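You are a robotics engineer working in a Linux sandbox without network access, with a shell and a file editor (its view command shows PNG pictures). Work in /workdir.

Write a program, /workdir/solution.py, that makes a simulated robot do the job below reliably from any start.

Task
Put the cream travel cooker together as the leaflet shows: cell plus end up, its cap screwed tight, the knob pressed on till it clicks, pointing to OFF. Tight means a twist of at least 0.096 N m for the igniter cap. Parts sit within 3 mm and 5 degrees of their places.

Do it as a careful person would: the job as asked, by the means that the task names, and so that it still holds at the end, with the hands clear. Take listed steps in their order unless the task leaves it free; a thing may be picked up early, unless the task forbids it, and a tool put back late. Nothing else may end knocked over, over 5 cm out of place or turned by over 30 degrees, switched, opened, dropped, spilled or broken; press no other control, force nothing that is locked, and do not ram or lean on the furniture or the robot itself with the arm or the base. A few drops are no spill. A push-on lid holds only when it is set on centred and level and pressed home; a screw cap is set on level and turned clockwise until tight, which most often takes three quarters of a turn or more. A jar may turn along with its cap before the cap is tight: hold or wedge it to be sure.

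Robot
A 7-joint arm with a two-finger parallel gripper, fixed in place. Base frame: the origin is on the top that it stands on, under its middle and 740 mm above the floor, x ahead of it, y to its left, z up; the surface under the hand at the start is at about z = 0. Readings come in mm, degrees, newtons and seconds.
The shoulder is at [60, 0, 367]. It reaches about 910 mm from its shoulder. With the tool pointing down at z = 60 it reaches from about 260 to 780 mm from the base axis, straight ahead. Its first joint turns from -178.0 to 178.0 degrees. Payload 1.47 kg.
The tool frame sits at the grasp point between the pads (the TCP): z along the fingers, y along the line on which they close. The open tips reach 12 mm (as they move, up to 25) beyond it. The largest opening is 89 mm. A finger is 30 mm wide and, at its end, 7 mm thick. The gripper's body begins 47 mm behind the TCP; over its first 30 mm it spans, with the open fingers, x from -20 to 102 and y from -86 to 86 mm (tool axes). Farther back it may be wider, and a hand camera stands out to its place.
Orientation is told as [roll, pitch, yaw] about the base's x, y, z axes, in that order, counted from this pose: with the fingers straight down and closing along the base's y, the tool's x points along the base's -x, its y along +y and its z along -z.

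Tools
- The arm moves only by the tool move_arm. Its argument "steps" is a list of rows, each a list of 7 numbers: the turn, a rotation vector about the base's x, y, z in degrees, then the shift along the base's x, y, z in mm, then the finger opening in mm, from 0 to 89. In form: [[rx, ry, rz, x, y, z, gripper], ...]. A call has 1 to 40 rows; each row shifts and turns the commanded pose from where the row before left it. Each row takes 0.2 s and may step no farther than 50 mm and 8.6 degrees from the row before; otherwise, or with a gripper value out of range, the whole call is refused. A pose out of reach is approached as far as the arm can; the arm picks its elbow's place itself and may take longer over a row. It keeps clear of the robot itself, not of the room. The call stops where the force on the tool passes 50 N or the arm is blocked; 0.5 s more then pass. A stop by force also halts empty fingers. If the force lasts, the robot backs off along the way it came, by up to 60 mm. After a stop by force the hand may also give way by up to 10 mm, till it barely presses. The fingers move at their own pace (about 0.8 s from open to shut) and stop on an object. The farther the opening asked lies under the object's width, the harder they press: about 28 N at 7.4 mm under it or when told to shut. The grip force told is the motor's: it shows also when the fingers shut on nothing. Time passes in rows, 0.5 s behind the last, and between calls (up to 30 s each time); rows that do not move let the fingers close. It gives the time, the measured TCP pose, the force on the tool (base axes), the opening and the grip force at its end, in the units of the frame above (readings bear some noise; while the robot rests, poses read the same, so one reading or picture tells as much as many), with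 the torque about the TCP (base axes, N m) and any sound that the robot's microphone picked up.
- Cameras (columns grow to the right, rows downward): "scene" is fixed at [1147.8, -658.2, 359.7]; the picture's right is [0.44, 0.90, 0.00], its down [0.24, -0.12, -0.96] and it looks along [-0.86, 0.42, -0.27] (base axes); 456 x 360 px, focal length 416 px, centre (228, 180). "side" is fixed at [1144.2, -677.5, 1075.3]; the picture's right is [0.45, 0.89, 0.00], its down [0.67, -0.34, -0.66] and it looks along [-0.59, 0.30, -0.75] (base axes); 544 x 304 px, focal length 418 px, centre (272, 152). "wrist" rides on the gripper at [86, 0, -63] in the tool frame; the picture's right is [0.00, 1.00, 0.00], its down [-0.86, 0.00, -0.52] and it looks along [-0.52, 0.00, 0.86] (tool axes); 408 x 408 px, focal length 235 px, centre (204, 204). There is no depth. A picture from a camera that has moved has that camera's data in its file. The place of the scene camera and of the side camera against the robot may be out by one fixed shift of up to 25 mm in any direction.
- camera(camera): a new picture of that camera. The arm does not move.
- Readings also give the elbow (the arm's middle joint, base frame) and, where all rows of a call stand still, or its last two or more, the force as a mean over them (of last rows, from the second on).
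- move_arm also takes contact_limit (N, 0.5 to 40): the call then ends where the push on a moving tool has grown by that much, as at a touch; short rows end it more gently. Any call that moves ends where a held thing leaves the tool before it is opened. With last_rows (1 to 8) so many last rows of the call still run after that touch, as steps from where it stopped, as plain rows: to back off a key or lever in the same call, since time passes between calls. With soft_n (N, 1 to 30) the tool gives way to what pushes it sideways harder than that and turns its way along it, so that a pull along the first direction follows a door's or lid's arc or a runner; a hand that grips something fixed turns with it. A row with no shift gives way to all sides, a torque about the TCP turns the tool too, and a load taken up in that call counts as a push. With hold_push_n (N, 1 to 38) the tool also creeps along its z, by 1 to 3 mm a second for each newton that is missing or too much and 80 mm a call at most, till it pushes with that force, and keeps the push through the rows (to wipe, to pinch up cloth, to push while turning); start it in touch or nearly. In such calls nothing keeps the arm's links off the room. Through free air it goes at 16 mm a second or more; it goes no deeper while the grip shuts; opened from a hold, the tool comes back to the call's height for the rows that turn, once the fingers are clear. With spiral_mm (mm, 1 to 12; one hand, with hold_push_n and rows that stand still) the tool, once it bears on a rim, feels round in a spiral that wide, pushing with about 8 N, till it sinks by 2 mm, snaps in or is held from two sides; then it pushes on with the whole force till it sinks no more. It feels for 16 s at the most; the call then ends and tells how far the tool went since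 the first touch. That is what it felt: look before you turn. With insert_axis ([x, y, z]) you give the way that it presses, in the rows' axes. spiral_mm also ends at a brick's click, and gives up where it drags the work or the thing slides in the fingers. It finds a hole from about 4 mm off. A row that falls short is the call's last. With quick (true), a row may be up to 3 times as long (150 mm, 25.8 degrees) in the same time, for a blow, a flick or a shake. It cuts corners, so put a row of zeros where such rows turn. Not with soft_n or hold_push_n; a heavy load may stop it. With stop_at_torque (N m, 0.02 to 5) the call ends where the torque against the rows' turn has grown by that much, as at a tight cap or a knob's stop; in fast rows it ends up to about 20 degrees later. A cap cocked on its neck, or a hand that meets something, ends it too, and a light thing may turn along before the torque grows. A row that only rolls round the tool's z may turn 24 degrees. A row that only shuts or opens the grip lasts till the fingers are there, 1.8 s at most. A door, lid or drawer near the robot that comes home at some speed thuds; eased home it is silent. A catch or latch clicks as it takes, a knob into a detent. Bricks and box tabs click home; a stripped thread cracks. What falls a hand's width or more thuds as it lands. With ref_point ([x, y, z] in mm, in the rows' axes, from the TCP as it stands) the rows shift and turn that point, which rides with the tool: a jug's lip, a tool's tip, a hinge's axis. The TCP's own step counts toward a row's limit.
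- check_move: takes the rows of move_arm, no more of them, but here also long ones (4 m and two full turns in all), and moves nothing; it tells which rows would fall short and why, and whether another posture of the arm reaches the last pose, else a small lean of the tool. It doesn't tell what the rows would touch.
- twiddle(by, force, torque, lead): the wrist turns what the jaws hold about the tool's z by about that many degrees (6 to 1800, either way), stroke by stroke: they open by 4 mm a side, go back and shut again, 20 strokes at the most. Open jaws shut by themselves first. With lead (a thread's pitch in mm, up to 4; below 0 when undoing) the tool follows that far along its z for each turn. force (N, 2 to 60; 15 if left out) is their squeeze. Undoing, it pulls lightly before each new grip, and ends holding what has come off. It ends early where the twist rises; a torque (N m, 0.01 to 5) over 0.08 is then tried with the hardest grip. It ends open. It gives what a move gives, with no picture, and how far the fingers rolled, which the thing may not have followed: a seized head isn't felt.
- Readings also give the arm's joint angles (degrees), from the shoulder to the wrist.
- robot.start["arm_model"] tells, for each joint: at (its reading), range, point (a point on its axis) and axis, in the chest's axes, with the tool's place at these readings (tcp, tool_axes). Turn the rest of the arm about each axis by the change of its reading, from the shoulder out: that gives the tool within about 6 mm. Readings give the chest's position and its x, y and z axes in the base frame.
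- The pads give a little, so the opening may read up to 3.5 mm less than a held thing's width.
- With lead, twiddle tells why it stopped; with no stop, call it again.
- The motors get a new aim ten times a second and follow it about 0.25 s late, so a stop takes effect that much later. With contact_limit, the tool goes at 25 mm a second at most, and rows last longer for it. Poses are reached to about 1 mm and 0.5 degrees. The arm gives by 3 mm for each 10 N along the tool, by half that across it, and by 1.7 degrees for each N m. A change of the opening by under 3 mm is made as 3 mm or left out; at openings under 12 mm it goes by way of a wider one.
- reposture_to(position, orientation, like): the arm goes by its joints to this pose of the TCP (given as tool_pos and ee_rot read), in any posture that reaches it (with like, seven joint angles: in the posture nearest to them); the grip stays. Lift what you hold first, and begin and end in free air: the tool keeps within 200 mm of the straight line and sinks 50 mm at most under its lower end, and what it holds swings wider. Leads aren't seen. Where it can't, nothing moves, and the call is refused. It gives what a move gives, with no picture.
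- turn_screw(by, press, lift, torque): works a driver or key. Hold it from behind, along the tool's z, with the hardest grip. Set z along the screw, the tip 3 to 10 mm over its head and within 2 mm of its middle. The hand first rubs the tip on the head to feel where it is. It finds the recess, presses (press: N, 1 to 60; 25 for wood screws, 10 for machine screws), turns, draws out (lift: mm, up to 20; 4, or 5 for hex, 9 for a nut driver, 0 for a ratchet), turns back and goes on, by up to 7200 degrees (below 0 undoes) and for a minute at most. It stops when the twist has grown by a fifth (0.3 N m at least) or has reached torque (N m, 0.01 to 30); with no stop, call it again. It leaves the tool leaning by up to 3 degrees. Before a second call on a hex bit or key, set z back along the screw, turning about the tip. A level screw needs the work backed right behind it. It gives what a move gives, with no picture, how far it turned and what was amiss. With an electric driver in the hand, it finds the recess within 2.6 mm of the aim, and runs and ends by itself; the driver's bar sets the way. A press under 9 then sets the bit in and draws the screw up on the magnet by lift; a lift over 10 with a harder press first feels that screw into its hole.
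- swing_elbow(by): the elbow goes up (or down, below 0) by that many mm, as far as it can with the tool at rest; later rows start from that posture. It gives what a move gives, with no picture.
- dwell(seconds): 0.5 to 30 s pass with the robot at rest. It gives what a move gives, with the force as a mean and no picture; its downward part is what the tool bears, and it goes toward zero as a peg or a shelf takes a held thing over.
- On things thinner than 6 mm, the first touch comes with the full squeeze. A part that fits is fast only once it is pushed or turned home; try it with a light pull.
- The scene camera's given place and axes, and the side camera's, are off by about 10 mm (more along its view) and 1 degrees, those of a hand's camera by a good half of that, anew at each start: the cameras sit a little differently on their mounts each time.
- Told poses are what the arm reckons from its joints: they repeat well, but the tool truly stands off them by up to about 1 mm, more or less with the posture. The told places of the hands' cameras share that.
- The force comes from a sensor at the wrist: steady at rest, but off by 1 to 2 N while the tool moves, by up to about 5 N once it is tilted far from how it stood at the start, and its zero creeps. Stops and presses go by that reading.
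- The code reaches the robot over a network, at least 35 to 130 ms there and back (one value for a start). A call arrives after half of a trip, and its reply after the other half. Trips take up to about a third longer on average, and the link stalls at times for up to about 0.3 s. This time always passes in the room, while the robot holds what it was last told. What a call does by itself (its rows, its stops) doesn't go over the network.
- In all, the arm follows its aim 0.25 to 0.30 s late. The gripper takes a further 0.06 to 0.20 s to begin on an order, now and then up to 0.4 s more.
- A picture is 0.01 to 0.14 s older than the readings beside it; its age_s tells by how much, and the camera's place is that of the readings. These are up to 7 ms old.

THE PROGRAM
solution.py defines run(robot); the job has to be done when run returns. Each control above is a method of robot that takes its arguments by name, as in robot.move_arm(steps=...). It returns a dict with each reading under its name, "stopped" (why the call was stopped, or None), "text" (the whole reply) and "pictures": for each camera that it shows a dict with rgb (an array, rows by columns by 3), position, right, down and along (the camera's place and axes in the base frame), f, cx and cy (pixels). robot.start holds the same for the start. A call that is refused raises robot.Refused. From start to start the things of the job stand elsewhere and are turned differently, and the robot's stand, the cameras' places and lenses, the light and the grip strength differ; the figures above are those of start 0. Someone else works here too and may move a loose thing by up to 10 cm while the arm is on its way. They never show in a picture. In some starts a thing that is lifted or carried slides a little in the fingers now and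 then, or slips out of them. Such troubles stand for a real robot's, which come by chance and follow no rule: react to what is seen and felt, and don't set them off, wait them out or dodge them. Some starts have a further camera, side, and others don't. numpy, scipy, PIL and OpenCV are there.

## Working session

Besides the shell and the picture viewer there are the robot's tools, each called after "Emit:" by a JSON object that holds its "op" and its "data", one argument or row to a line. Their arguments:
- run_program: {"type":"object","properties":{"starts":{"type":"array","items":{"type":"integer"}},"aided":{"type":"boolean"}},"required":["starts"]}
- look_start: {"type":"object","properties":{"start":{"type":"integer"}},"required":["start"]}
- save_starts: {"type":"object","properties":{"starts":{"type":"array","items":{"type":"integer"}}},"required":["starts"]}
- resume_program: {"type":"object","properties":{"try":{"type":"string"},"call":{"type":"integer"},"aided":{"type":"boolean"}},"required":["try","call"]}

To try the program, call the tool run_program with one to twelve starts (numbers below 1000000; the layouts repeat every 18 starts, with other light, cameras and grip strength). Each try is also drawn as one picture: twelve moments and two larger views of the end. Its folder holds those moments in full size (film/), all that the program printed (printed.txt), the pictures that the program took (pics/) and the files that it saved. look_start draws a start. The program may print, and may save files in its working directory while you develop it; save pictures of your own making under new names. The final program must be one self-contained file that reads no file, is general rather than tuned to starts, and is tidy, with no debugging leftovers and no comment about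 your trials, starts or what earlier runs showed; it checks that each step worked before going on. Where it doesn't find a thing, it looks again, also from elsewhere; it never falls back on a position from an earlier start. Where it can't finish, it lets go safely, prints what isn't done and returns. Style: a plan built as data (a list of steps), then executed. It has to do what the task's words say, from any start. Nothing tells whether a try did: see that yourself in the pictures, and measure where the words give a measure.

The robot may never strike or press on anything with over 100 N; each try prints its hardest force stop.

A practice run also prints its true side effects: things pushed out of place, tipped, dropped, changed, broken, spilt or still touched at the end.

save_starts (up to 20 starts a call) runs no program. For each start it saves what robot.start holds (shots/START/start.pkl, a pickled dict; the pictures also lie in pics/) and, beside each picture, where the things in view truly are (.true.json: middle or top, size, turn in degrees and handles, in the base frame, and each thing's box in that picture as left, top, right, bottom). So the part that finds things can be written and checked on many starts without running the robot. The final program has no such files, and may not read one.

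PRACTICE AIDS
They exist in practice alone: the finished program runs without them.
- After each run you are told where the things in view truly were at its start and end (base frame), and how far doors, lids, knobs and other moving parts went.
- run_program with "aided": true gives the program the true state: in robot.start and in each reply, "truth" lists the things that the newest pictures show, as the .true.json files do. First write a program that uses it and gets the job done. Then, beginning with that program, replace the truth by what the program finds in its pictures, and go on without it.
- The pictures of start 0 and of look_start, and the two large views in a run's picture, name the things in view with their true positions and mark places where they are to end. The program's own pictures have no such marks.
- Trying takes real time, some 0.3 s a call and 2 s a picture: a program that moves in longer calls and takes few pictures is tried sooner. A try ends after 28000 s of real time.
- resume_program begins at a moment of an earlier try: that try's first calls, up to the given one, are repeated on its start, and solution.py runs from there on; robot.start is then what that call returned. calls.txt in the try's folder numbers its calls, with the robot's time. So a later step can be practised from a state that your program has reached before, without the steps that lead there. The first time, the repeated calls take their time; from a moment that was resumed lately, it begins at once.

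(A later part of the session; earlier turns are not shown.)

```bash
cd /workdir && cat dev/p1_geom.py dev/p2_shapes.py
```

```text
"""Puts the travel cooker together: bowl, burner, crown, trivet, cell, cap and knob.

Things are found by matching their shapes to pictures of the hand camera, whose mount is first
calibrated on the cooker. Lengths are in mm and angles in degrees; a pose is a 4 x 4 matrix.
"""
from contextlib import suppress
from dataclasses import dataclass
from functools import cache, cached_property
from itertools import product
from operator import itemgetter

import cv2
import numpy as np
from scipy.spatial.transform import Rotation

# ---------------------------------------------------------------- poses

UP = np.array([0.0, 0.0, 1.0])


def shift(x=0.0, y=0.0, z=0.0):
    pose = np.eye(4)
    pose[:3, 3] = x, y, z
    return pose


def turn(x=0.0, y=0.0, z=0.0):
    """The pose that turns by a rotation vector."""
    pose = np.eye(4)
    pose[:3, :3] = cv2.Rodrigues(np.radians([x, y, z]).astype(float))[0]
    return pose


def inverse(pose):
    back = np.eye(4)
    back[:3, :3] = pose[:3, :3].T
    back[:3, 3] = -pose[:3, 3] @ pose[:3, :3]
    return back


def carry(pose, points):
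    return np.asarray(points) @ pose[:3, :3].T + pose[:3, 3]


def place(pose):
    return pose[:3, 3].copy()


def put(pose, point):
    """The same attitude at another place."""
    return shift(*(point - place(pose))) @ pose


def turn_between(first, second):
    return Rotation.from_matrix(second[:3, :3] @ first[:3, :3].T).as_rotvec(degrees=True)


def wrap(angle, period=360.0):
    return (angle + period / 2) % period - period / 2


def bearing(vector):
    return float(np.degrees(np.arctan2(vector[1], vector[0])))


def heading(angle):
    return np.array([np.cos(np.radians(angle)), np.sin(np.radians(angle)), 0.0])


def yaw_of(pose):
    return bearing(pose[:3, 0])


def tilt_of(pose):
    return float(np.degrees(np.arccos(np.clip(pose[2, 2], -1, 1))))


def length(vector):
    return float(np.linalg.norm(vector))


def spaced(size, step):
    """Evenly spread fractions of a stretch, about a step apart."""
    count = max(1, int(round(size / step)))
    return (np.arange(count) + 0.5) / count


def ramp(value, low, high):
    return np.clip((value - low) / (high - low), 0, 1)


# ---------------------------------------------------------------- solids

class Lathe:
    """A body of revolution. Its profile of (radius, height) runs outward, up and back in."""

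    def __init__(self, profile, paint, at=(0, 0)):
        self.profile = np.array(profile, float)
        self.sides = list(zip(self.profile[:-1], self.profile[1:]))
        self.paint = paint
        self.at = np.array([at[0], at[1], 0.0])

    def _ring(self, radius, height, step):
        round_trip = 2 * np.pi * radius
        angle = 2 * np.pi * spaced(round_trip, min(step, round_trip / 6))
        outward = np.stack([np.cos(angle), np.sin(angle), 0 * angle], 1)
        return self.at + radius * outward + height * UP, outward[:, [1, 0, 2]] * [-1, 1, 0]

    def edges(self, eye, step):
        """Points and directions along the rims, and along the contours that the eye sees."""
        found = [self._ring(r, z, step) for r, z in np.unique(self.profile, axis=0) if r > 0]
        eye = eye - self.at
        for (r0, z0), (r1, z1) in self.sides:
            if z1 - z0 < 2:
                continue
            cosine = (r0 + (r1 - r0) * (eye[2] - z0) / (z1 - z0)) / max(length(eye[:2]), 1e-6)
            for sign in (-1, 1) if abs(cosine) < 1 else ():
                outward = heading(bearing(eye) + sign * np.degrees(np.arccos(cosine)))
                run = (r1 - r0) * outward + (z1 - z0) * UP
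                points = self.at + (r0 + 0.02) * outward + z0 * UP + np.outer(spaced(length(run), step), run)
                found.append((points, np.tile(run / length(run), (len(points), 1))))
        return found

    def skin(self, step):
        """Points spread over the surface."""
        return np.vstack([self._ring(*(a + part * (b - a)), step)[0]
                          for a, b in self.sides for part in spaced(length(b - a), step)])

    def hides(self, points, eye):
        start, way = points - self.at, eye - points
        way = way / np.linalg.norm(way, axis=1, keepdims=True)
        hidden = np.zeros(len(points), bool)
        with np.errstate(divide="ignore", invalid="ignore"):
            for (r0, z0), (r1, z1) in self.sides:
                if z0 == z1:
                    far = (z0 - start[:, 2]) / way[:, 2]
                    radius = np.hypot(start[:, 0] + far * way[:, 0], start[:, 1] + far * way[:, 1])
                    hidden |= (far > 0.3) & (radius > min(r0, r1)) & (radius < max(r0, r1))
                    continue
                slope = (r1 - r0) / (z1 - z0)
                radius, growth = r0 + slope * (start[:, 2] - z0), slope * way[:, 2]
                a = way[:, 0] ** 2 + way[:, 1] ** 2 - growth ** 2
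                b = start[:, 0] * way[:, 0] + start[:, 1] * way[:, 1] - radius * growth
                root = np.sqrt(b * b - a * (start[:, 0] ** 2 + start[:, 1] ** 2 - radius ** 2))
                for far in ((root - b) / a, (-root - b) / a):
                    height = start[:, 2] + far * way[:, 2]
                    hidden |= (far > 0.3) & (height > min(z0, z1)) & (height < max(z0, z1))
        return hidden

    def distance(self, points):
        """How far the points are from the surface; below zero inside."""
        local = points - self.at
        radius, height = np.hypot(local[:, 0], local[:, 1]), local[:, 2]
        nearest, inside = np.full(len(points), np.inf), np.zeros(len(points), bool)
        for (r0, z0), (r1, z1) in self.sides:
            dr, dz = r1 - r0, z1 - z0
            part = np.clip(((radius - r0) * dr + (height - z0) * dz) / (dr * dr + dz * dz), 0, 1)
            nearest = np.minimum(nearest, np.hypot(radius - r0 - part * dr, height - z0 - part * dz))
            if dz:
                inside ^= ((height >= z0) != (height >= z1)) & (radius < r0 + dr * (height - z0) / dz)
        return np.where(inside, -nearest, nearest)


class Block:
    """A box of the given size around the origin of a pose."""

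    def __init__(self, pose, size, paint):
        self.pose, self.back = pose, inverse(pose)
        self.half = np.array(size, float) / 2
        self.paint = paint

    def _ticks(self, axis, step):
        return (2 * spaced(2 * self.half[axis], step) - 1) * self.half[axis]

    def edges(self, eye, step):
        """Points and directions along the edges that bound the box as the eye sees it."""
        eye, found = carry(self.back, eye), []
        for axis, first, second in product(range(3), (-1, 1), (-1, 1)):
            i, j = (axis + 1) % 3, (axis + 2) % 3
            if (first * eye[i] > self.half[i]) == (second * eye[j] > self.half[j]):
                continue
            points = np.outer(self._ticks(axis, step), np.eye(3)[axis])
            points[:, i], points[:, j] = first * self.half[i], second * self.half[j]
            found.append((carry(self.pose, points), np.tile(self.pose[:3, axis], (len(points), 1))))
        return found

    def skin(self, step):
        faces = [product(*[(-self.half[i], self.half[i]) if i == axis else self._ticks(i, step)
                           for i in range(3)]) for axis in range(3)]
        return carry(self.pose, [point for face in faces for point in face])

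    def hides(self, points, eye):
        start = carry(self.back, points)
        way = carry(self.back, eye) - start + 1e-9
        low, high = (0.05 - self.half - start) / way, (self.half - 0.05 - start) / way
        enter, leave = np.minimum(low, high).max(1), np.maximum(low, high).min(1)
        return (enter < leave) & (leave > 0) & (enter < 1)

    def distance(self, points):
        beyond = np.abs(carry(self.back, points)) - self.half
        return np.linalg.norm(np.maximum(beyond, 0), axis=1) + np.minimum(beyond.max(1), 0)


class Shape:
    """A thing's solids. The rough ones help to find it, but are not measured on."""

    def __init__(self, exact, rough=()):
        self.exact = list(exact)
        self.solids = self.exact + list(rough)
        self.cloud = np.vstack([solid.skin(6) for solid in self.solids])
        self.middle = (self.cloud.min(0) + self.cloud.max(0)) / 2
        self.radius = float(np.linalg.norm(self.cloud - self.middle, axis=1).max())

    def hides(self, points, eye):
        return np.any([solid.hides(points, eye) for solid in self.solids], axis=0)

    def distance(self, points):
        return np.min([solid.distance(points) for solid in self.solids], axis=0)

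    def edges(self, eye, step, rough=False):
        found = [edge for solid in (self.solids if rough else self.exact) for edge in solid.edges(eye, step)]
        points, ways = (np.vstack(column) for column in zip(*found))
        seen = ~self.hides(points, eye)
        return points[seen], ways[seen]

    def patches(self, eye):
        """The surface points that the eye sees, by their paint."""
        return {paint: points[~self.hides(points, eye)] for paint, points in self.samples.items()}

    def grounded(self, pose):
        """The same attitude, with the middle over the origin and the lowest point at height zero."""
        return shift(*-carry(pose, self.middle)[:2], -carry(pose, self.fine_cloud)[:, 2].min()) @ pose

    @cached_property
    def fine_cloud(self):
        return np.vstack([solid.skin(self.radius / 25) for solid in self.solids])

    @cached_property
    def samples(self):
        """A scatter of surface points for each paint."""
        found = {}
        for solid in self.solids:
            found.setdefault(solid.paint, []).append(solid.skin(self.radius / 20))
        return {paint: np.random.default_rng(0).permutation(np.vstack(points))[:120]
                for paint, points in found.items()}


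# ---------------------------------------------------------------- the things

DECK, WELL_FLOOR = 70.0, 54.0
TUBE, STEM = (129.0, 55.0), (129.0, -58.0)
TUBE_TOP, STEM_TOP, JET_TOP, RIM_TOP = 77.5, 83.6, 80.0, 75.0
TRAY_FLOOR, HOLDER_FLOOR = 4.0, 4.0
PRONGS = (45, 135, 225, 315)

RIM = Lathe([(75.7, DECK), (73.4, RIM_TOP), (63, RIM_TOP), (63, DECK)], "steel")
JET = Lathe([(8.9, 66), (8.9, 76.8), (7.1, JET_TOP), (0, JET_TOP)], "brass")
HOB = Shape([RIM, JET, Lathe([(61, DECK), (25, DECK)], "cream")])
COOKER = Shape(
    [RIM, JET,
     Lathe([(11.15, DECK), (11.15, TUBE_TOP), (7.7, TUBE_TOP), (7.7, DECK)], "black", TUBE),
     Lathe([(2.9, DECK), (2.9, STEM_TOP), (0, STEM_TOP)], "brass", STEM)],
    [Block(shift(33, 0, 40.3), (258.4, 208.2, 55.2), "cream")])
BOWL = Shape([Lathe([(19.9, 0), (59.4, 0), (59.9, 34), (58.6, 34), (57.4, 2), (19.9, 2), (19.9, 0)], "steel")])
BURNER = Shape([Lathe([(9.3, 0), (17.8, 0), (17.8, 30), (28, 30), (28, 46), (23, 46), (22.2, 38.2),
                       (9.3, 38.2), (9.3, 0)], "steel")])
CROWN = Shape([Lathe([(0, 0), (21, 0), (21, 7), (29, 7), (29, 16.3), (25, 20), (0, 20)], "brass")])
TRIVET = Shape([Lathe([(77.2, 0), (84, 0), (84, 7.5), (77.2, 7.5), (77.2, 0)], "black")]
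               + [Block(turn(z=prong) @ shift(81, 0, 34.5), (9, 5, 55), "black") for prong in PRONGS]
               + [Block(turn(z=prong) @ shift(61.6, 0, 56.8), (47.6, 5, 10.4), "black") for prong in PRONGS])
CELL = Shape([Lathe([(0, 0), (7.2, 0), (7.2, 35.8)], "green"),
              Lathe([(7.2, 35.8), (7, 49), (2.5, 49), (2.5, 50.3), (0, 50.3)], "copper")])
HOLDER = Shape([Lathe([(0, -4), (19, -4), (19, -1), (11.9, 18), (8.4, 18), (8.4, 0), (0, 0)], "black")])
CELL_IN_HOLDER = Shape(CELL.solids + HOLDER.solids)
CAP = Shape([Lathe([(0, 21), (12, 21), (12, 0), (15.3, 0), (14.5, 24), (0, 24)], "black"),
             Lathe([(6.6, 24), (6.6, 25), (0, 25)], "red")])
KNOB_TOP = 22.3
KNOB = Shape([Lathe([(0, 0), (19, 0), (19, 8), (17, 8), (16, 20.7), (14.6, KNOB_TOP), (0, KNOB_TOP)], "red")])
TRAY = Shape([Block(shift(z=7.5), (245, 245, 7), "blue")])
TRAY_RIM = Shape([Block(turn(z=side) @ shift(119, 0, 5.5), (12, 250, 11), "blue") for side in range(0, 360, 90)])
LEAFLET = Shape([Block(turn(x=-30) @ shift(0, 0, 151.5), (420, 2, 303), "print")])
STAND = Shape([Block(shift(-35, 0, 50), (340, 350, 100), "black"),
               Lathe([(0, 100), (65, 100), (65, 420), (0, 420)], "cream", (60, 0))])

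# ---------------------------------------------------------------- the hand

OPEN = 89.0
FINGER_HALF = 15.0
DOWN = np.diag([-1.0, 1.0, -1.0, 1.0])


def fingertip(gap):
    """How far the tips reach beyond the TCP: the fingers swing on links as they close."""
    return float(np.sqrt(55.0 ** 2 - (gap / 2 - 9) ** 2)) - 30


def finger_blocks(gap):
    tip = fingertip(gap)
    return [block for side in (-1, 1) for block in (
        Block(shift(0, side * (gap / 2 + 4), tip - 30), (32, 9, 62), "black"),
        Block(shift(0, side * (gap / 2 + 8), tip - 45), (30, 16, 44), "black"),
        Block(shift(0, side * (gap / 2 + 18), tip - 65), (36, 40, 30), "black"))]


@cache
def fingers(gap):
    return Shape(finger_blocks(gap))


@cache
def finger_points(gap):
    blocks = finger_blocks(gap)
    return np.vstack([finger_corners(gap)] + [block.skin(8) for block in blocks[::3]]
                     + [block.skin(18) for block in blocks])


def finger_corners(gap):
    return np.array(list(product((-FINGER_HALF, FINGER_HALF), (-gap / 2 - 7, gap / 2 + 7), [fingertip(gap)])))


def box_points(*spans):
    """A lattice that fills a box, corners included."""
    return list(product(*(np.linspace(low, high, int((high - low) / 25) + 2) for low, high in spans)))


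PALM_POINTS = np.vstack([
    box_points((-20, 20), (-86, 86), (-107, -47)),      # the gripper's body
    box_points((-40, 40), (-55, 55), (-190, -77)),      # its motor
    box_points((35, 103), (-20, 20), (-107, -47)),      # the camera
    box_points((-78, -38), (-20, 20), (-140, -90)),     # the cable's plug
    box_points((-70, 70), (-70, 70), (-300, -190))])    # the arm's wrist
```

```bash
cd /workdir && cat dev/p3_vision.py
```

```text
# ---------------------------------------------------------------- seeing

DIRECTIONS = 12
CREAM = np.array([202.0, 200.0, 182.0])
FIXED = 1e-3
FLAT = (9, 9, FIXED, FIXED, FIXED, 5)
FREE = (9, 9, 9, 15, 15, 15)


class Mount:
    """How the hand camera truly sits, against its told place, and the gains that take out its colour cast."""

    def __init__(self, gains=(1, 1, 1)):
        self.offset, self.gains = np.eye(4), np.array(gains, float)


def paint_maps(image):
    """For each paint, how well every pixel fits it."""
    red, green, blue = np.moveaxis(image, 2, 0)
    value = image.max(2) + 10
    light = value / np.percentile(value, 70)
    warm, ruddy, yellow = (red - blue) / value, (red - green) / value, (green - blue) / value
    glare = 0.75 * ramp(np.minimum(red, green) / image.max(), 0.85, 0.93) * ramp(light, 1, 1.15)
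    paper = ramp(light, 0.5, 0.65) * ramp(np.abs(warm), 0.2, 0.13)
    marks = ramp(cv2.morphologyEx(light, cv2.MORPH_GRADIENT, np.ones((3, 3))), 0.15, 0.3)
    return {
        "red": ramp(ruddy, 0.2, 0.35) * ramp(yellow, 0.2, 0.1),
        "brass": np.maximum(ramp(np.minimum(warm, yellow), 0.24, 0.36), glare),
        "copper": np.maximum(ramp(warm, 0.1, 0.3), glare),
        "green": ramp(np.minimum(-ruddy, yellow), 0.03, 0.15),
        "blue": ramp(-warm, 0.08, 0.18) * ramp(light, 0.2, 0.35),
        "black": ramp(light, 0.65, 0.45) * ramp(warm, 0.3, 0.15),
        "steel": ramp(warm, 0.16, 0.08) * ramp(light, 0.2, 0.35),
        "cream": ramp(light, 0.5, 0.7) * ramp(warm, -0.1, -0.03) * ramp(ruddy, 0.14, 0.09),
        "print": ramp(cv2.blur(paper, (31, 31)), 0.15, 0.4) * ramp(cv2.blur(marks, (31, 31)), 0.04, 0.15),
    }


def edge_maps(image):
    """For each direction, how clearly an edge lies across it at every pixel."""
    gx, gy = cv2.Sobel(image, -1, 1, 0) / 8, cv2.Sobel(image, -1, 0, 1) / 8
    xx, xy, yy = (cv2.GaussianBlur(p.sum(2), (0, 0), 0.6) for p in (gx * gx, gx * gy, gy * gy))
    contrast = np.hypot(xx - yy, 2 * xy) / (0.04 * (cv2.blur(image.mean(2), (5, 5)) + 50)) ** 2
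    normal = np.arctan2(2 * xy, xx - yy) / 2
    return [(contrast / (1 + contrast) * np.cos(normal - k * np.pi / DIRECTIONS) ** 12).astype(np.float32)
            for k in range(DIRECTIONS)]


class View:
    """A picture of the hand camera. `near` lists the shapes and poses of what rides with the hand."""

    def __init__(self, picture, mount, near):
        balanced = np.minimum(picture["rgb"] * mount.gains, np.max(picture["rgb"]))
        self.image = cv2.GaussianBlur(balanced.astype(np.float32), (0, 0), 0.6)
        self.told = np.eye(4)
        self.told[:3] = np.transpose([picture[key] for key in ("right", "down", "along", "position")])
        self.focal = float(picture["f"])
        self.centre = np.array([picture["cx"], picture["cy"]]) - 0.5
        self.size = np.array(self.image.shape[1::-1])
        self.mount, self.near = mount, list(near)

    @property
    def camera(self):
        return self.told @ self.mount.offset

    @cached_property
    def paints(self):
        return paint_maps(self.image)

    @cached_property
    def edges(self):
        return np.array(edge_maps(self.image))

    @cached_property
    def wide_edges(self):
        return np.array([cv2.blur(cv2.dilate(layer, np.ones((3, 3))), (3, 3)) for layer in self.edges])

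    @cached_property
    def clear(self):
        """The pixels that look past the hand."""
        pixels = np.stack(np.meshgrid(*(np.arange(2, size, 4) for size in self.size)), -1)
        rays = np.c_[(pixels.reshape(-1, 2) - self.centre) / self.focal, np.ones(pixels[..., 0].size)]
        hidden = self.hidden(carry(self.camera, 400 * rays), self.near).reshape(pixels.shape[:2])
        clear = cv2.resize(hidden.astype(np.float32), tuple(self.size)) < 0.01
        clear[[0, -1]] = clear[:, [0, -1]] = False
        return clear

    def project(self, points):
        local = carry(inverse(self.camera), points)
        return self.focal * local[..., :2] / np.maximum(local[..., 2:], 1) + self.centre

    def cells(self, points):
        """Rows and columns of the pixels at which points lie, held to the picture's border."""
        pixels = np.clip(np.rint(self.project(points)), 0, self.size - 1).astype(int)
        return pixels[..., 1], pixels[..., 0]

    def sample(self, pixels):
        return cv2.remap(self.image, pixels.astype(np.float32), None, cv2.INTER_CUBIC)

    def pixel_size(self, point):
        return length(point - place(self.camera)) / self.focal

    def hidden(self, points, things):
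        hidden = np.zeros(len(points), bool)
        for shape, pose in things:
            local, eye = (carry(inverse(pose), spots) for spots in (points, place(self.camera)))
            aside = np.linalg.norm(np.cross(local - eye, shape.middle - eye), axis=1)
            close = aside < (shape.radius + 4) * np.linalg.norm(local - eye, axis=1)
            if close.any():
                hidden[close] |= shape.hides(local[close], eye)
        return hidden

    def shows(self, points, others):
        pixels = self.project(points)
        return ((pixels > 5) & (pixels < self.size - 6)).all(1) & ~self.hidden(points, self.near + list(others))

    def outline(self, shape, pose, pixels_apart, rough):
        """A shape's edge points in the base frame, and their normals in the picture."""
        step = pixels_apart * self.pixel_size(carry(pose, shape.middle))
        points, ways = shape.edges(carry(inverse(pose), place(self.camera)), step, rough)
        along = self.project(carry(pose, points + 0.1 * ways)) - self.project(carry(pose, points))
        along /= np.maximum(np.linalg.norm(along, axis=1, keepdims=True), 1e-9)
        return carry(pose, points), along[:, ::-1] * [1, -1]

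    def patches(self, shape, pose):
        found = shape.patches(carry(inverse(pose), place(self.camera)))
        return {paint: carry(pose, points) for paint, points in found.items()}

    def match(self, shape, pose, others, reach):
        """Looks for an edge within reach of each outline point.

        Gives the points, how their pixels move along the normal as they shift, the misses and weights.
        """
        points, normals = self.outline(shape, pose, 3, rough=False)
        shown = self.shows(points, others)
        points, normals = points[shown], normals[shown]
        if not len(points):
            return points, points, np.zeros(0), np.zeros(0)
        offsets = np.arange(-reach - 1, reach + 1.01, 0.5)
        across = self.project(points)[:, None] + offsets[:, None] * normals[:, None]
        along = (normals[:, ::-1] * [1, -1])[:, None]
        profile = np.mean([self.sample(across + side * along) for side in (-1, 0, 1)], axis=0)
        slope = np.linalg.norm(profile[:, 2:] - profile[:, :-2], axis=2)
        before, here, after, offsets = slope[:, :-2], slope[:, 1:-1], slope[:, 2:], offsets[2:-2]
        strength = np.where((here > before) & (here >= after) & (here > 5), here / (here + 15), 0)
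        best = np.arange(len(points)), np.argmax(strength * np.exp(-1.5 * (offsets / reach) ** 2), axis=1)
        bend = np.minimum(before[best] - 2 * here[best] + after[best], -1e-6)
        miss = offsets[best[1]] + np.clip(0.25 * (before[best] - after[best]) / bend, -0.25, 0.25)
        local = carry(inverse(self.camera), points)
        pull = np.c_[normals, -(normals * local[:, :2]).sum(1) / local[:, 2]] * self.focal / local[:, 2:]
        return points, pull @ self.camera[:3, :3].T, miss, strength[best] / (1 + (3 * miss / reach) ** 2)

    def likeness(self, shape, pose, others=()):
        """How well the picture bears out a shape at a pose, from 0 to 1."""
        points, normals = self.outline(shape, pose, 3, rough=True)
        shown = self.shows(points, others)
        edges = self.edges[(direction_of(normals[shown]), *self.cells(points[shown]))]
        paints = [self.paints[paint][self.cells(patch[self.shows(patch, others)])]
                  for paint, patch in self.patches(shape, pose).items()]
        paints = [values.mean() for values in paints if len(values) > 5] or [0]
        return float(edges.sum() / max(len(edges), 0.25 * len(points), 1) * np.mean(paints))

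    def scores(self, shape, pose, shifts, others):
        """A quick and lenient likeness of the shape at the pose, for each of many small shifts."""

        def mean_over(maps, points, among, *layers):
            cells = self.cells(points + among[:, None])
            clear = self.clear[cells]
            return (maps[(*layers, *cells)] * clear).sum(1) / np.maximum(clear.sum(1), max(0.5 * len(points), 1))

        patches = {paint: patch[~self.hidden(patch, others)] for paint, patch in self.patches(shape, pose).items()}
        score = np.mean([mean_over(self.paints[paint], patch, shifts)
                         for paint, patch in patches.items() if len(patch) > 5] or [np.zeros(len(shifts))], axis=0)
        likely = score > 0.25
        if likely.any():
            apart = max(3, shape.radius / self.pixel_size(carry(pose, shape.middle)) / 7)
            points, normals = self.outline(shape, pose, apart, rough=True)
            shown = ~self.hidden(points, others)
            score[likely] *= mean_over(self.wide_edges, points[shown], shifts[likely], direction_of(normals[shown]))
        return score * likely


def direction_of(normals):
    return np.rint(np.arctan2(normals[:, 1], normals[:, 0]) * DIRECTIONS / np.pi).astype(int) % DIRECTIONS


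def grid(spans, step):
    """Offsets that fill a box of the given half sizes."""
    ticks = [step * np.arange(-int(span / step), int(span / step) + 1) for span in spans]
    return np.stack(np.meshgrid(*ticks), -1).reshape(-1, 3)


def search(views, shape, poses, offsets, others=(), keep=3):
    """Tries the shape at every pose shifted by every offset; gives the best few that lie apart."""
    pixel = views[0].pixel_size(carry(poses[0], shape.middle))
    tiles = np.unique(np.rint(offsets / (70 * pixel)), axis=0, return_inverse=True)[1].ravel()
    found = []
    for pose, tile in product(poses, range(tiles.max() + 1)):
        shifts = offsets[tiles == tile]
        pose, shifts = shift(*shifts.mean(0)) @ pose, shifts - shifts.mean(0)
        score = np.mean([view.scores(shape, pose, shifts, others) for view in views], axis=0)
        if score.any():
            found.append((score.max(), shift(*shifts[score.argmax()]) @ pose))
    best, marks = [], shape.cloud[::len(shape.cloud) // 8]
    for _, pose in sorted(found, key=lambda entry: -entry[0]):
        if all(np.abs(carry(pose, marks) - carry(other, marks)).max() > 4 * pixel for other in best):
            best.append(pose)
        if len(best) == keep:
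            break
    return best


def nudged(pose, pivot, change):
    """A pose shifted, and turned about a pivot."""
    return shift(*(pivot + change[:3])) @ turn(*change[3:]) @ shift(*-pivot) @ pose


def leverage(points, pull, pivot):
    return np.c_[pull, np.radians(np.cross(points - pivot, pull))]


def fit(views, shape, pose, slack, others=(), frame=None, reaches=(4, 3, 2, 1.5, 1.5)):
    """Draws a shape onto its edges. Slack is how far it may shift along a frame's axes and turn about them."""
    frame = shift(*carry(pose, shape.middle)) if frame is None else frame
    basis, pivot = np.kron(np.eye(2), frame[:3, :3]), place(frame)
    stiffness, moved = 1 / np.square(slack), np.zeros(6)
    for reach in reaches:
        normal, gradient = np.diag(stiffness), -stiffness * moved
        for view in views:
            points, pull, miss, weight = view.match(shape, pose, others, reach)
            rates = leverage(points, pull, pivot) @ basis
            normal = normal + rates.T @ (rates * weight[:, None])
            gradient = gradient + rates.T @ (weight * miss)
        step = np.linalg.solve(normal, gradient)
        pose, moved = nudged(pose, pivot, basis @ step), moved + step
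    return pose


def best_fit(views, shape, poses, slack, others=(), **options):
    """Fits from each of the poses; gives the result that the views bear out best, and its likeness."""
    fitted = [fit(views, shape, pose, slack, others, **options) for pose in poses]
    return max(((pose, np.mean([view.likeness(shape, pose, others) for view in views])) for pose in fitted),
               key=lambda entry: entry[1], default=(np.eye(4), 0.0))


def spot(view, shape, poses, span, others=(), keep=3):
    """Searches within a span of the poses, on their level; gives the best pose and its likeness."""
    offsets = grid((span, span, 0), 2 * view.pixel_size(carry(poses[0], shape.middle)))
    return best_fit([view], shape, search([view], shape, poses, offsets, others, keep), FLAT, others)


def spun(pose, yaws):
    return [pose @ turn(z=yaw) for yaw in yaws]


def attitudes(most_tilt, spins):
    """Ways in which a thing may lie, about 15 degrees apart."""
    return [turn(z=360 * way) @ turn(y=tilt) @ turn(z=spin) for tilt in range(0, most_tilt + 1, 15)
            for way in spaced(360 * np.sin(np.radians(tilt)), 15) for spin in spins]


def spot_fallen(views, shape, ways, around, others):
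    """Finds a thing that lies any of the ways round, near a point and at any height; gives pose and likeness."""

    def best_of(starts):
        fitted = [fit(views, shape, start, FREE, others) for start in starts]
        above_table = [pose for pose in fitted if carry(pose, shape.cloud)[:, 2].min() > -3]
        return best_fit(views, shape, above_table, FREE, others)

    first, poses = views[0], []
    for level in (2, DECK / 2, DECK):
        lying = [shift(around[0], around[1], level) @ shape.grounded(way) for way in ways]
        offsets = grid((130, 130, 0), 2.5 * first.pixel_size(place(lying[0])))
        for pose in search([first], shape, lying, offsets, others, keep=6):
            ray = carry(pose, shape.middle) - place(first.camera)
            poses += search(views[1:], shape, [pose], np.outer(np.arange(-25, 40, 1.5), ray / ray[2]), others, keep=1)
    best = best_of(poses)[0]
    turned = [shift(*carry(best, shape.middle)) @ way @ shift(*-shape.middle) for way in ways]
    best = best_of([best] + search(views, shape, turned, grid((6, 6, 8), 2), others, keep=8))[0]
    return best_of(spun(best, range(-6, 7, 3)))


def calibrate(views, mount, cooker):
    """Finds the camera's mount and the cooker's pose together, from views all around the cooker."""
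    seen = []
    for view in views:
        offsets = grid((24, 24, 20), 2.5 * view.pixel_size(carry(cooker, DECK * UP)))
        seen.append(best_fit([view], COOKER, search([view], COOKER, [cooker], offsets), (9, 9, 9, 0.5, 0.5, 3))[0])
    system = np.vstack([np.c_[-view.camera[:3, :3], np.eye(3)[:, :2]] for view in views])
    guess = np.linalg.lstsq(system, np.concatenate([place(pose) for pose in seen]), rcond=None)[0]
    mount.offset = mount.offset @ shift(*guess[:3])
    cooker = shift(*guess[3:]) @ turn(z=bearing(sum(pose[:3, 0] for pose in seen)))
    stiffness = np.diag(1 / np.square([9, 9, 0.02, FIXED, FIXED, 3, 9, 9, 9, 1, 1, 1]))
    for reach in (6, 5, 4, 3, 3, 2, 2, 1.5, 1.5, 1.5):
        normal, gradient = stiffness, np.zeros(12)
        for view in views:
            points, pull, miss, weight = view.match(COOKER, cooker, (), reach)
            rates = np.c_[leverage(points, pull, place(cooker)),
                          -leverage(points, pull, place(view.camera)) @ np.kron(np.eye(2), view.camera[:3, :3])]
            normal = normal + rates.T @ (rates * weight[:, None])
            gradient = gradient + rates.T @ (weight * miss)
        step = np.linalg.solve(normal, gradient)
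        cooker = nudged(cooker, place(cooker), step[:6])
        mount.offset = mount.offset @ shift(*step[6:9]) @ turn(*step[9:])
    return cooker


def white_balance(views, cooker):
    """The gains that make the cooker's deck look cream, where it is neither printed on nor overexposed."""
    deck = carry(cooker, grid((30, 90, 0), 5) + (118, 0, DECK))
    colours = np.vstack([CREAM] + [view.image[view.cells(deck[view.shows(deck, ())])] for view in views])
    colours = colours[(colours.max(1) > 110) & (colours.max(1) < 240)]
    gains = views[0].mount.gains * np.median(CREAM * colours[:, 1:2] / np.maximum(colours, 1), axis=0)
    return gains / gains.min()


def spot_cooker(view):
    """Finds the hob from high up, then the way the cooker is turned about it. Most of it has to be in sight."""
    start = shift(*place(view.camera)[:2])
    step = 2 * view.pixel_size(carry(start, DECK * UP))
    found = [spot(view, COOKER, spun(hob, range(0, 360, 3)), 1.8 * step)
             for hob in search([view], HOB, [start], grid((450, 450, 0), step))]
    return max((entry for entry in found if view.shows(carry(entry[0], COOKER.cloud), ()).mean() > 0.7),
               key=itemgetter(1), default=(start, 0.0))


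def aim_pointer(view, knob):
    """Turns the knob's pose about its axis so that its y runs along the white pointer; None if unseen."""

    def whiteness(points):
        return view.sample(view.project(carry(knob, points + KNOB_TOP * UP)))[..., 1:].mean(2)

    spokes = whiteness(np.array([[radius * heading(angle) for radius in range(6, 13)] for angle in range(360)])).mean(1)
    ridge = spokes - np.maximum(np.roll(spokes, 25), np.roll(spokes, -25))
    if ridge.max() < 15:
        return None
    knob = knob @ turn(z=int(ridge.argmax()) - 90)
    across, along = np.arange(-4.5, 4.51, 0.25), np.arange(3.5, 12.51, 0.5)
    for _ in range(3):
        bar = whiteness(np.stack(np.meshgrid(across, along, 0), -1)[:, :, 0])
        low = np.maximum(bar[:, :1], bar[:, -1:])
        bar = ramp((bar - low) / (bar.max(1, keepdims=True) - low + 1), 0.2, 0.8) + 1e-6
        slope = np.polyfit(along, bar @ across / bar.sum(1), 1)[0]
        knob = knob @ turn(z=-np.degrees(np.arctan(slope)))
    return knob
```

```bash
cd /workdir && cat dev/p4_arm.py dev/p5_parts.py
```

```text
# ---------------------------------------------------------------- the arm

WRIST_BACK, WRIST_ASIDE = 247.0, 76.0
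WRIST_RANGE = (160.0, 632.0)
ROLL_RANGE, MOST_SLANT = 160.0, 63.0
STILL = np.zeros(6)


class Trouble(Exception):
    """A step did not go as it should."""


def tool_pose(point, yaw, lean=0.0):
    """Fingers down; a lean above zero tips them toward the camera's side."""
    return shift(*point) @ turn(z=yaw) @ turn(y=lean) @ DOWN


def slant_of(pose):
    """The angle by which the fingers are off pointing down."""
    return 180 - tilt_of(pose)


def swing_of(pose):
    """The rotation vector that takes fingers pointing down to those of the pose."""
    axis = np.cross(-UP, pose[:3, 2])
    return axis / max(length(axis), 1e-9) * np.degrees(np.arctan2(length(axis), -pose[2, 2]))


class Arm:
    """Moves the tool to poses, and keeps the latest readings."""

    def __init__(self, robot):
        self.robot = robot
        self.reading = robot.start
        self.opening = OPEN
        self.sounds = []
        self.aim, self.free_moves = self.pose, 0
        self.shoulder = np.add(robot.start["chest position"], robot.start["arm_model"]["point"][0])

    @property
    def pose(self):
        pose = shift(*self.reading["tool_pos"])
        pose[:3, :3] = Rotation.from_euler("xyz", self.reading["ee_rot"], degrees=True).as_matrix()
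        return pose @ DOWN

    @property
    def gap(self):
        return self.reading["finger_gap"]

    @property
    def force(self):
        return np.array(self.reading.get("mean force", self.reading["ft_force"]))

    def azimuth(self, point):
        return bearing(point - self.shoulder)

    def plane(self, pose):
        """The azimuth of the upright plane in which the arm lies at a pose."""
        return self.azimuth(carry(pose, (0, 0, -WRIST_BACK)))

    def roll(self, pose):
        """The wrist's turn at a pose; it is zero with the camera on the far side of the hand."""
        upright = turn(*-swing_of(pose)) @ pose
        return wrap(yaw_of(upright) - self.plane(pose))

    def stretch(self, pose):
        """The distance from the shoulder to the wrist, with the elbow up."""
        joint = carry(pose, (0, 0, -WRIST_BACK))
        outward = heading(self.azimuth(joint))
        outward -= pose[:3, 2] * (outward @ pose[:3, 2])
        return length(joint - WRIST_ASIDE * outward / length(outward) - self.shoulder)

    def strain(self, pose, *beside):
        """How awkward a pose is for the arm, with others of the same attitude; infinite if out of reach."""
        roll, stretches = self.roll(pose), [self.stretch(each) for each in (pose, *beside)]
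        spare = min(min(stretches) - WRIST_RANGE[0], WRIST_RANGE[1] - max(stretches))
        if spare < 0 or abs(roll) > ROLL_RANGE or slant_of(pose) > MOST_SLANT:
            return np.inf
        return (roll / 90) ** 2 + 4 * ramp(spare, 40, 0)

    def drawn_in(self, pose):
        """The pose, brought nearer on its level if the arm is too short for it."""
        inward = shift(*-5 * heading(self.azimuth(place(pose))))
        for _ in range(60):
            if self.stretch(pose) > WRIST_RANGE[1]:
                pose = inward @ pose
        return pose

    def heard(self, *words):
        return any(word in sound for word in words for sound in self.sounds)

    def call(self, control, **arguments):
        try:
            self.reading = getattr(self.robot, control)(**arguments)
        except self.robot.Refused as refusal:
            raise Trouble(str(refusal)) from refusal
        self.sounds.append(str(self.reading.get("heard", "")))
        return self.reading

    def send(self, rows, **options):
        """Runs rows of turn and shift; returns why they were stopped, or None."""
        rows = [[float(value) for value in row] + [float(self.opening)] for row in rows]
        for first in range(0, len(rows), 40):
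            if self.call("move_arm", steps=rows[first:first + 40], **options)["stopped"]:
                break
        return self.reading["stopped"]

    def _coordinates(self, pose):
        """Azimuth, radius, height, yaw and swing. The yaw counts on through the wrist's range."""
        offset = place(pose) - self.shoulder
        yaw = self.roll(pose) + self.plane(pose) + 180
        return np.r_[bearing(offset), length(offset[:2]), offset[2], yaw, swing_of(pose)]

    def path(self, start, target, pace=40.0, turn_pace=7.5):
        """Poses from start to target, on an arc around the shoulder."""
        first, last = self._coordinates(start), self._coordinates(target)
        change = last - first
        way = length([np.radians(change[0]) * max(first[1], last[1]), change[1], change[2]])
        count = int(max(way / pace, length(change[3:]) / turn_pace)) + 1
        return [shift(*(self.shoulder + c[1] * heading(c[0]) + c[2] * UP)) @ turn(*c[4:]) @ turn(z=c[3]) @ DOWN
                for c in np.linspace(first, last, count + 1)]

    def take_stock(self):
        """After a touch, the pose that the motors aim at has to be learnt anew."""
        self.aim, self.free_moves = self.pose, 0

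    def go(self, target, pace, **options):
        """Heads for a pose; returns why it was stopped, or None."""
        poses = self.path(self.aim, target, pace)
        rows = [np.r_[turn_between(a, b), place(b) - place(a)] for a, b in zip(poses, poses[1:])]
        stopped = self.send(rows + [STILL] * 2, **options)
        miss = np.r_[place(self.pose) - place(target), turn_between(target, self.pose)]
        if stopped or length(miss[:3]) > 2.5:
            self.take_stock()
            return stopped or ("a pose was out of reach" if length(miss[:3]) > 20 else None)
        self.free_moves += 1
        self.aim = nudged(target, place(target), miss / min(self.free_moves, 3))
        return None

    def move(self, target, pace=30.0):
        """Goes to a pose through free air."""
        stopped = self.go(target, pace)
        if stopped:
            raise Trouble(stopped)

    def touches(self, target, pace, limit):
        """Creeps toward a pose; tells whether something was met on the way."""
        return bool(self.go(target, pace, contact_limit=limit))

    def feel_in(self):
        """Bears down lightly and circles until the held thing sinks into its seat."""
        self.send([STILL] * 5, hold_push_n=6, spiral_mm=4, insert_axis=[0, 0, -1])
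        self.ease()

    def nudge(self, step):
        self.send([np.r_[0, 0, 0, step], STILL, STILL])

    def ease(self):
        """Gives way to the force on the tool until the arm no longer strains."""
        for _ in range(15):
            if length(self.force) > 3:
                self.nudge(np.clip(self.force / 3, -4, 4))
        self.take_stock()

    def wait(self):
        self.send([STILL] * 3)

    def grip(self, opening):
        self.opening = float(np.clip(opening, 0, OPEN))
        self.wait()

    def reposture(self, target, bends=(-20, 110, 70)):
        """Goes by the joints to a pose in free air, ending untwisted and with the elbow up."""
        angles = Rotation.from_matrix((target @ DOWN)[:3, :3]).as_euler("xyz", degrees=True)
        like = [self.plane(target), bends[0], 0, bends[1], 0, bends[2], -self.roll(target)]
        self.call("reposture_to", position=place(target).tolist(), orientation=angles.tolist(),
                  like=[float(angle) for angle in like])
        self.wait()
        self.take_stock()

    def square_elbow(self):
        """The elbow drifts aside as the arm moves; this brings it back on top, with the tool in place."""

        def far_aside():
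            return abs((self.reading["elbow"] - self.shoulder) @ heading(self.plane(self.pose) + 90)) > 45

        for _ in range(4):
            if far_aside():
                self.call("swing_elbow", by=300)
                self.take_stock()
        joints = self.reading["joint angles"]
        if abs(joints[2]) > 15 and not far_aside():
            with suppress(Trouble):
                self.reposture(self.aim, joints[1::2])


# ---------------------------------------------------------------- the parts

@dataclass(frozen=True, eq=False)
class Part:
    name: str
    shape: Shape
    seat: tuple             # where its foot is to end, in the cooker's frame
    entry: float            # the height of its foot when it first meets the cooker
    grips: tuple            # in its own frame: the point between the fingertips, and the tool's yaw
    width: float            # between the pads
    waist: float = 0.0      # the height at which it is held to be stood up; zero if it is held off its axis
    period: float = 0.0     # the turn after which it looks the same; zero if it is round
    ledge: float = 0.0      # the height below which the fingertips cannot follow it into its seat
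    sinks: float = 0.0      # how far it goes down while it is fastened

    def twist(self, pose):
        """How far it is turned from the right way, at a pose in the cooker's frame."""
        return wrap(yaw_of(pose), self.period) if self.period else 0.0

    def spins(self, pose, swing):
        """The poses within a swing about its axis whose outlines differ."""
        return spun(pose, range(-swing, swing + 1, 3) if self.shape is TRIVET else [0])

    def is_home(self, pose):
        return self.is_on(pose, 0) and abs(self.twist(pose)) < 3

    def is_on(self, pose, proud):
        """Whether it sits centred and level on its seat, standing out by no more than that."""
        off = carry(pose, self.shape.middle) - self.shape.middle - self.seat
        return length(off[:2]) < 2.7 and -4 < off[2] < proud + 2.2 and tilt_of(pose) < 4


def around_axis(height):
    return tuple((height * UP, yaw) for yaw in range(0, 360, 10))


def along_rim(radius, height, places):
    return tuple((radius * heading(at) + height * UP, at + side) for at in places for side in (-90, 90))


SPILL_BOWL = Part("bowl", BOWL, (0, 0, WELL_FLOOR), JET_TOP, along_rim(59, 14, range(0, 360, 15)), 4, ledge=RIM_TOP)
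GAS_BURNER = Part("burner", BURNER, (0, 0, WELL_FLOOR), JET_TOP, around_axis(24), 56, waist=38)
FLAME_CROWN = Part("crown", CROWN, (0, 0, 93), 100, around_axis(3), 58, waist=11.5)
PAN_TRIVET = Part("trivet", TRIVET, (0, 0, DECK), RIM_TOP, along_rim(61.6, 45.5, PRONGS), 48, period=90)
IGNITER_CELL = Part("cell", CELL, (*TUBE, 40), TUBE_TOP, around_axis(31), 14, waist=29, ledge=TUBE_TOP)
IGNITER_CAP = Part("cap", CAP, (*TUBE, DECK), 90.5, around_axis(8), 31, waist=12, sinks=4)
GAS_KNOB = Part("knob", KNOB, (*STEM, 72), STEM_TOP, around_axis(9.5), 32, waist=15, period=360, sinks=1)

LEANS = (0, -8, 8, -15, 15, -22, 22, -30, 30)
TOPPLED = 40.0


def grip_at(part, point, yaw, lean):
    """The tool's pose when the lowest corners of the fingertips flank a point."""
    corner = FINGER_HALF * abs(np.sin(np.radians(lean))) * UP
    return tool_pose(point + corner, yaw, lean) @ shift(z=-fingertip(part.width))


def settle_spin(part, view, seen, before):
    """Gives a fitted pose its spin, which the outline of a round thing leaves open."""
    if part is PAN_TRIVET:
        return seen
    seen = seen @ turn(z=yaw_of(inverse(seen) @ before))
    aimed = aim_pointer(view, seen) if part is GAS_KNOB and tilt_of(seen) < TOPPLED else None
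    return seen if aimed is None else aimed


class Bench:
    """What is known to stand where."""

    def __init__(self):
        self.cooker = None
        self.scenery = {STAND: np.eye(4)}   # shape: its pose
        self.loose = {}                     # part: its pose
        self.seated = {}                    # part: its pose in the cooker's frame
        self.lost = {}                      # part: the point at which to look for it first
        self.clearing = None                # the place that the bowl leaves free on its tray

    def things(self, but=None):
        """The shapes and poses of all that is known, but for one shape."""
        found = list(self.scenery.items()) + [(COOKER, self.cooker)] * (self.cooker is not None)
        found += [(part.shape, pose) for part, pose in self.loose.items()]
        found += [(part.shape, self.cooker @ pose) for part, pose in self.seated.items()]
        return [(shape, pose) for shape, pose in found if but is None or shape.solids[0] not in but.solids]

    def clearances(self, points, but=None):
        """How near the points come to each thing that is close by."""
        found = [40.0]
        for shape, pose in self.things(but):
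            local = carry(inverse(pose), points)
            local = local[np.linalg.norm(local - shape.middle, axis=1) < shape.radius + 25]
            if len(local):
                found.append(shape.distance(local).min())
        return np.array(found)

    def crowding(self, tool, gap, but=None, spare=0.0):
        """How cramped the hand is at a pose; infinite if it cannot be there. The tips may have room to spare."""
        tips, palm = carry(tool, finger_points(round(gap))) + spare * UP, carry(tool, PALM_POINTS)
        if tips[:, 2].min() < 0 or palm[:, 2].min() < 9:
            return np.inf
        around_palm = self.clearances(palm, but)
        if around_palm.min() < 3:
            return np.inf
        return 20 * np.sum(ramp(np.r_[self.clearances(tips, but), around_palm - 6], 12, -4) ** 2)

    def guise(self, part):
        """The shape that a loose part shows: the cell's includes its holder as long as it stands in it."""
        holder = self.scenery.get(HOLDER)
        if part is IGNITER_CELL and holder is not None and length(place(holder) - place(self.loose[part])) < 1:
            return CELL_IN_HOLDER
        return part.shape

    def lose(self, part, point):
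        self.loose.pop(part, None)
        self.seated.pop(part, None)
        self.lost[part] = point * [1, 1, 0]

    def record(self, part, pose):
        """Notes where a part was seen, as seated or as loose."""
        for table in (self.loose, self.seated, self.lost):
            table.pop(part, None)
        local = inverse(self.cooker) @ pose
        if part.is_on(local, part.sinks) if part.sinks else part.is_home(local):
            self.seated[part] = local
        else:
            self.loose[part] = pose

    def ways_to_seat(self, part):
        """Cost, grasp and goals for each way to bring a part that stands to its seat."""
        goals = spun(self.cooker @ shift(*part.seat), np.arange(0, 360, part.period or 15))
        return [(abs(lean) / 3, self.loose[part] @ grip_at(part, point, yaw, lean), goals)
                for (point, yaw), lean in product(part.grips, LEANS)]

    def ways_to_right(self, part):
        """The same for a quarter turn that brings a part from its side to its foot, or from its head to its side."""
        pose, ways = self.loose[part], []
        lying = part.shape.grounded(pose)
        spots = [self.clearing, place(pose) - place(lying)]
        due = 0 if tilt_of(pose) < 125 else 90
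        shortfalls = np.arange(0, 0.6 * part.width, 6)  # the wider it is, the farther it rights itself
        for yaw, lean, short, side in product(range(0, 360, 30), range(-180, 180, 4), shortfalls, (-1, 1)):
            grip = tool_pose(part.waist * UP, yaw, lean) @ shift(z=8 - fingertip(part.width))
            rest = turn(y=side * (due + short)) @ turn(z=-yaw)
            if abs((pose @ grip)[2, 1]) > 0.06 or max(slant_of(pose @ grip), slant_of(rest @ grip)) > MOST_SLANT:
                continue
            rest = part.shape.grounded(rest)
            for stance in (lying, rest):
                dip = max(2 - carry(stance @ grip, finger_corners(part.width))[:, 2].min(), 0)
                grip = inverse(stance) @ shift(z=dip) @ stance @ grip
            ways += [(short / 2 + 6 * rank, pose @ grip, [shift(*spot) @ turn(z=way) @ rest for way in range(0, 360, 20)])
                     for rank, spot in enumerate(spots)]
        return ways
```

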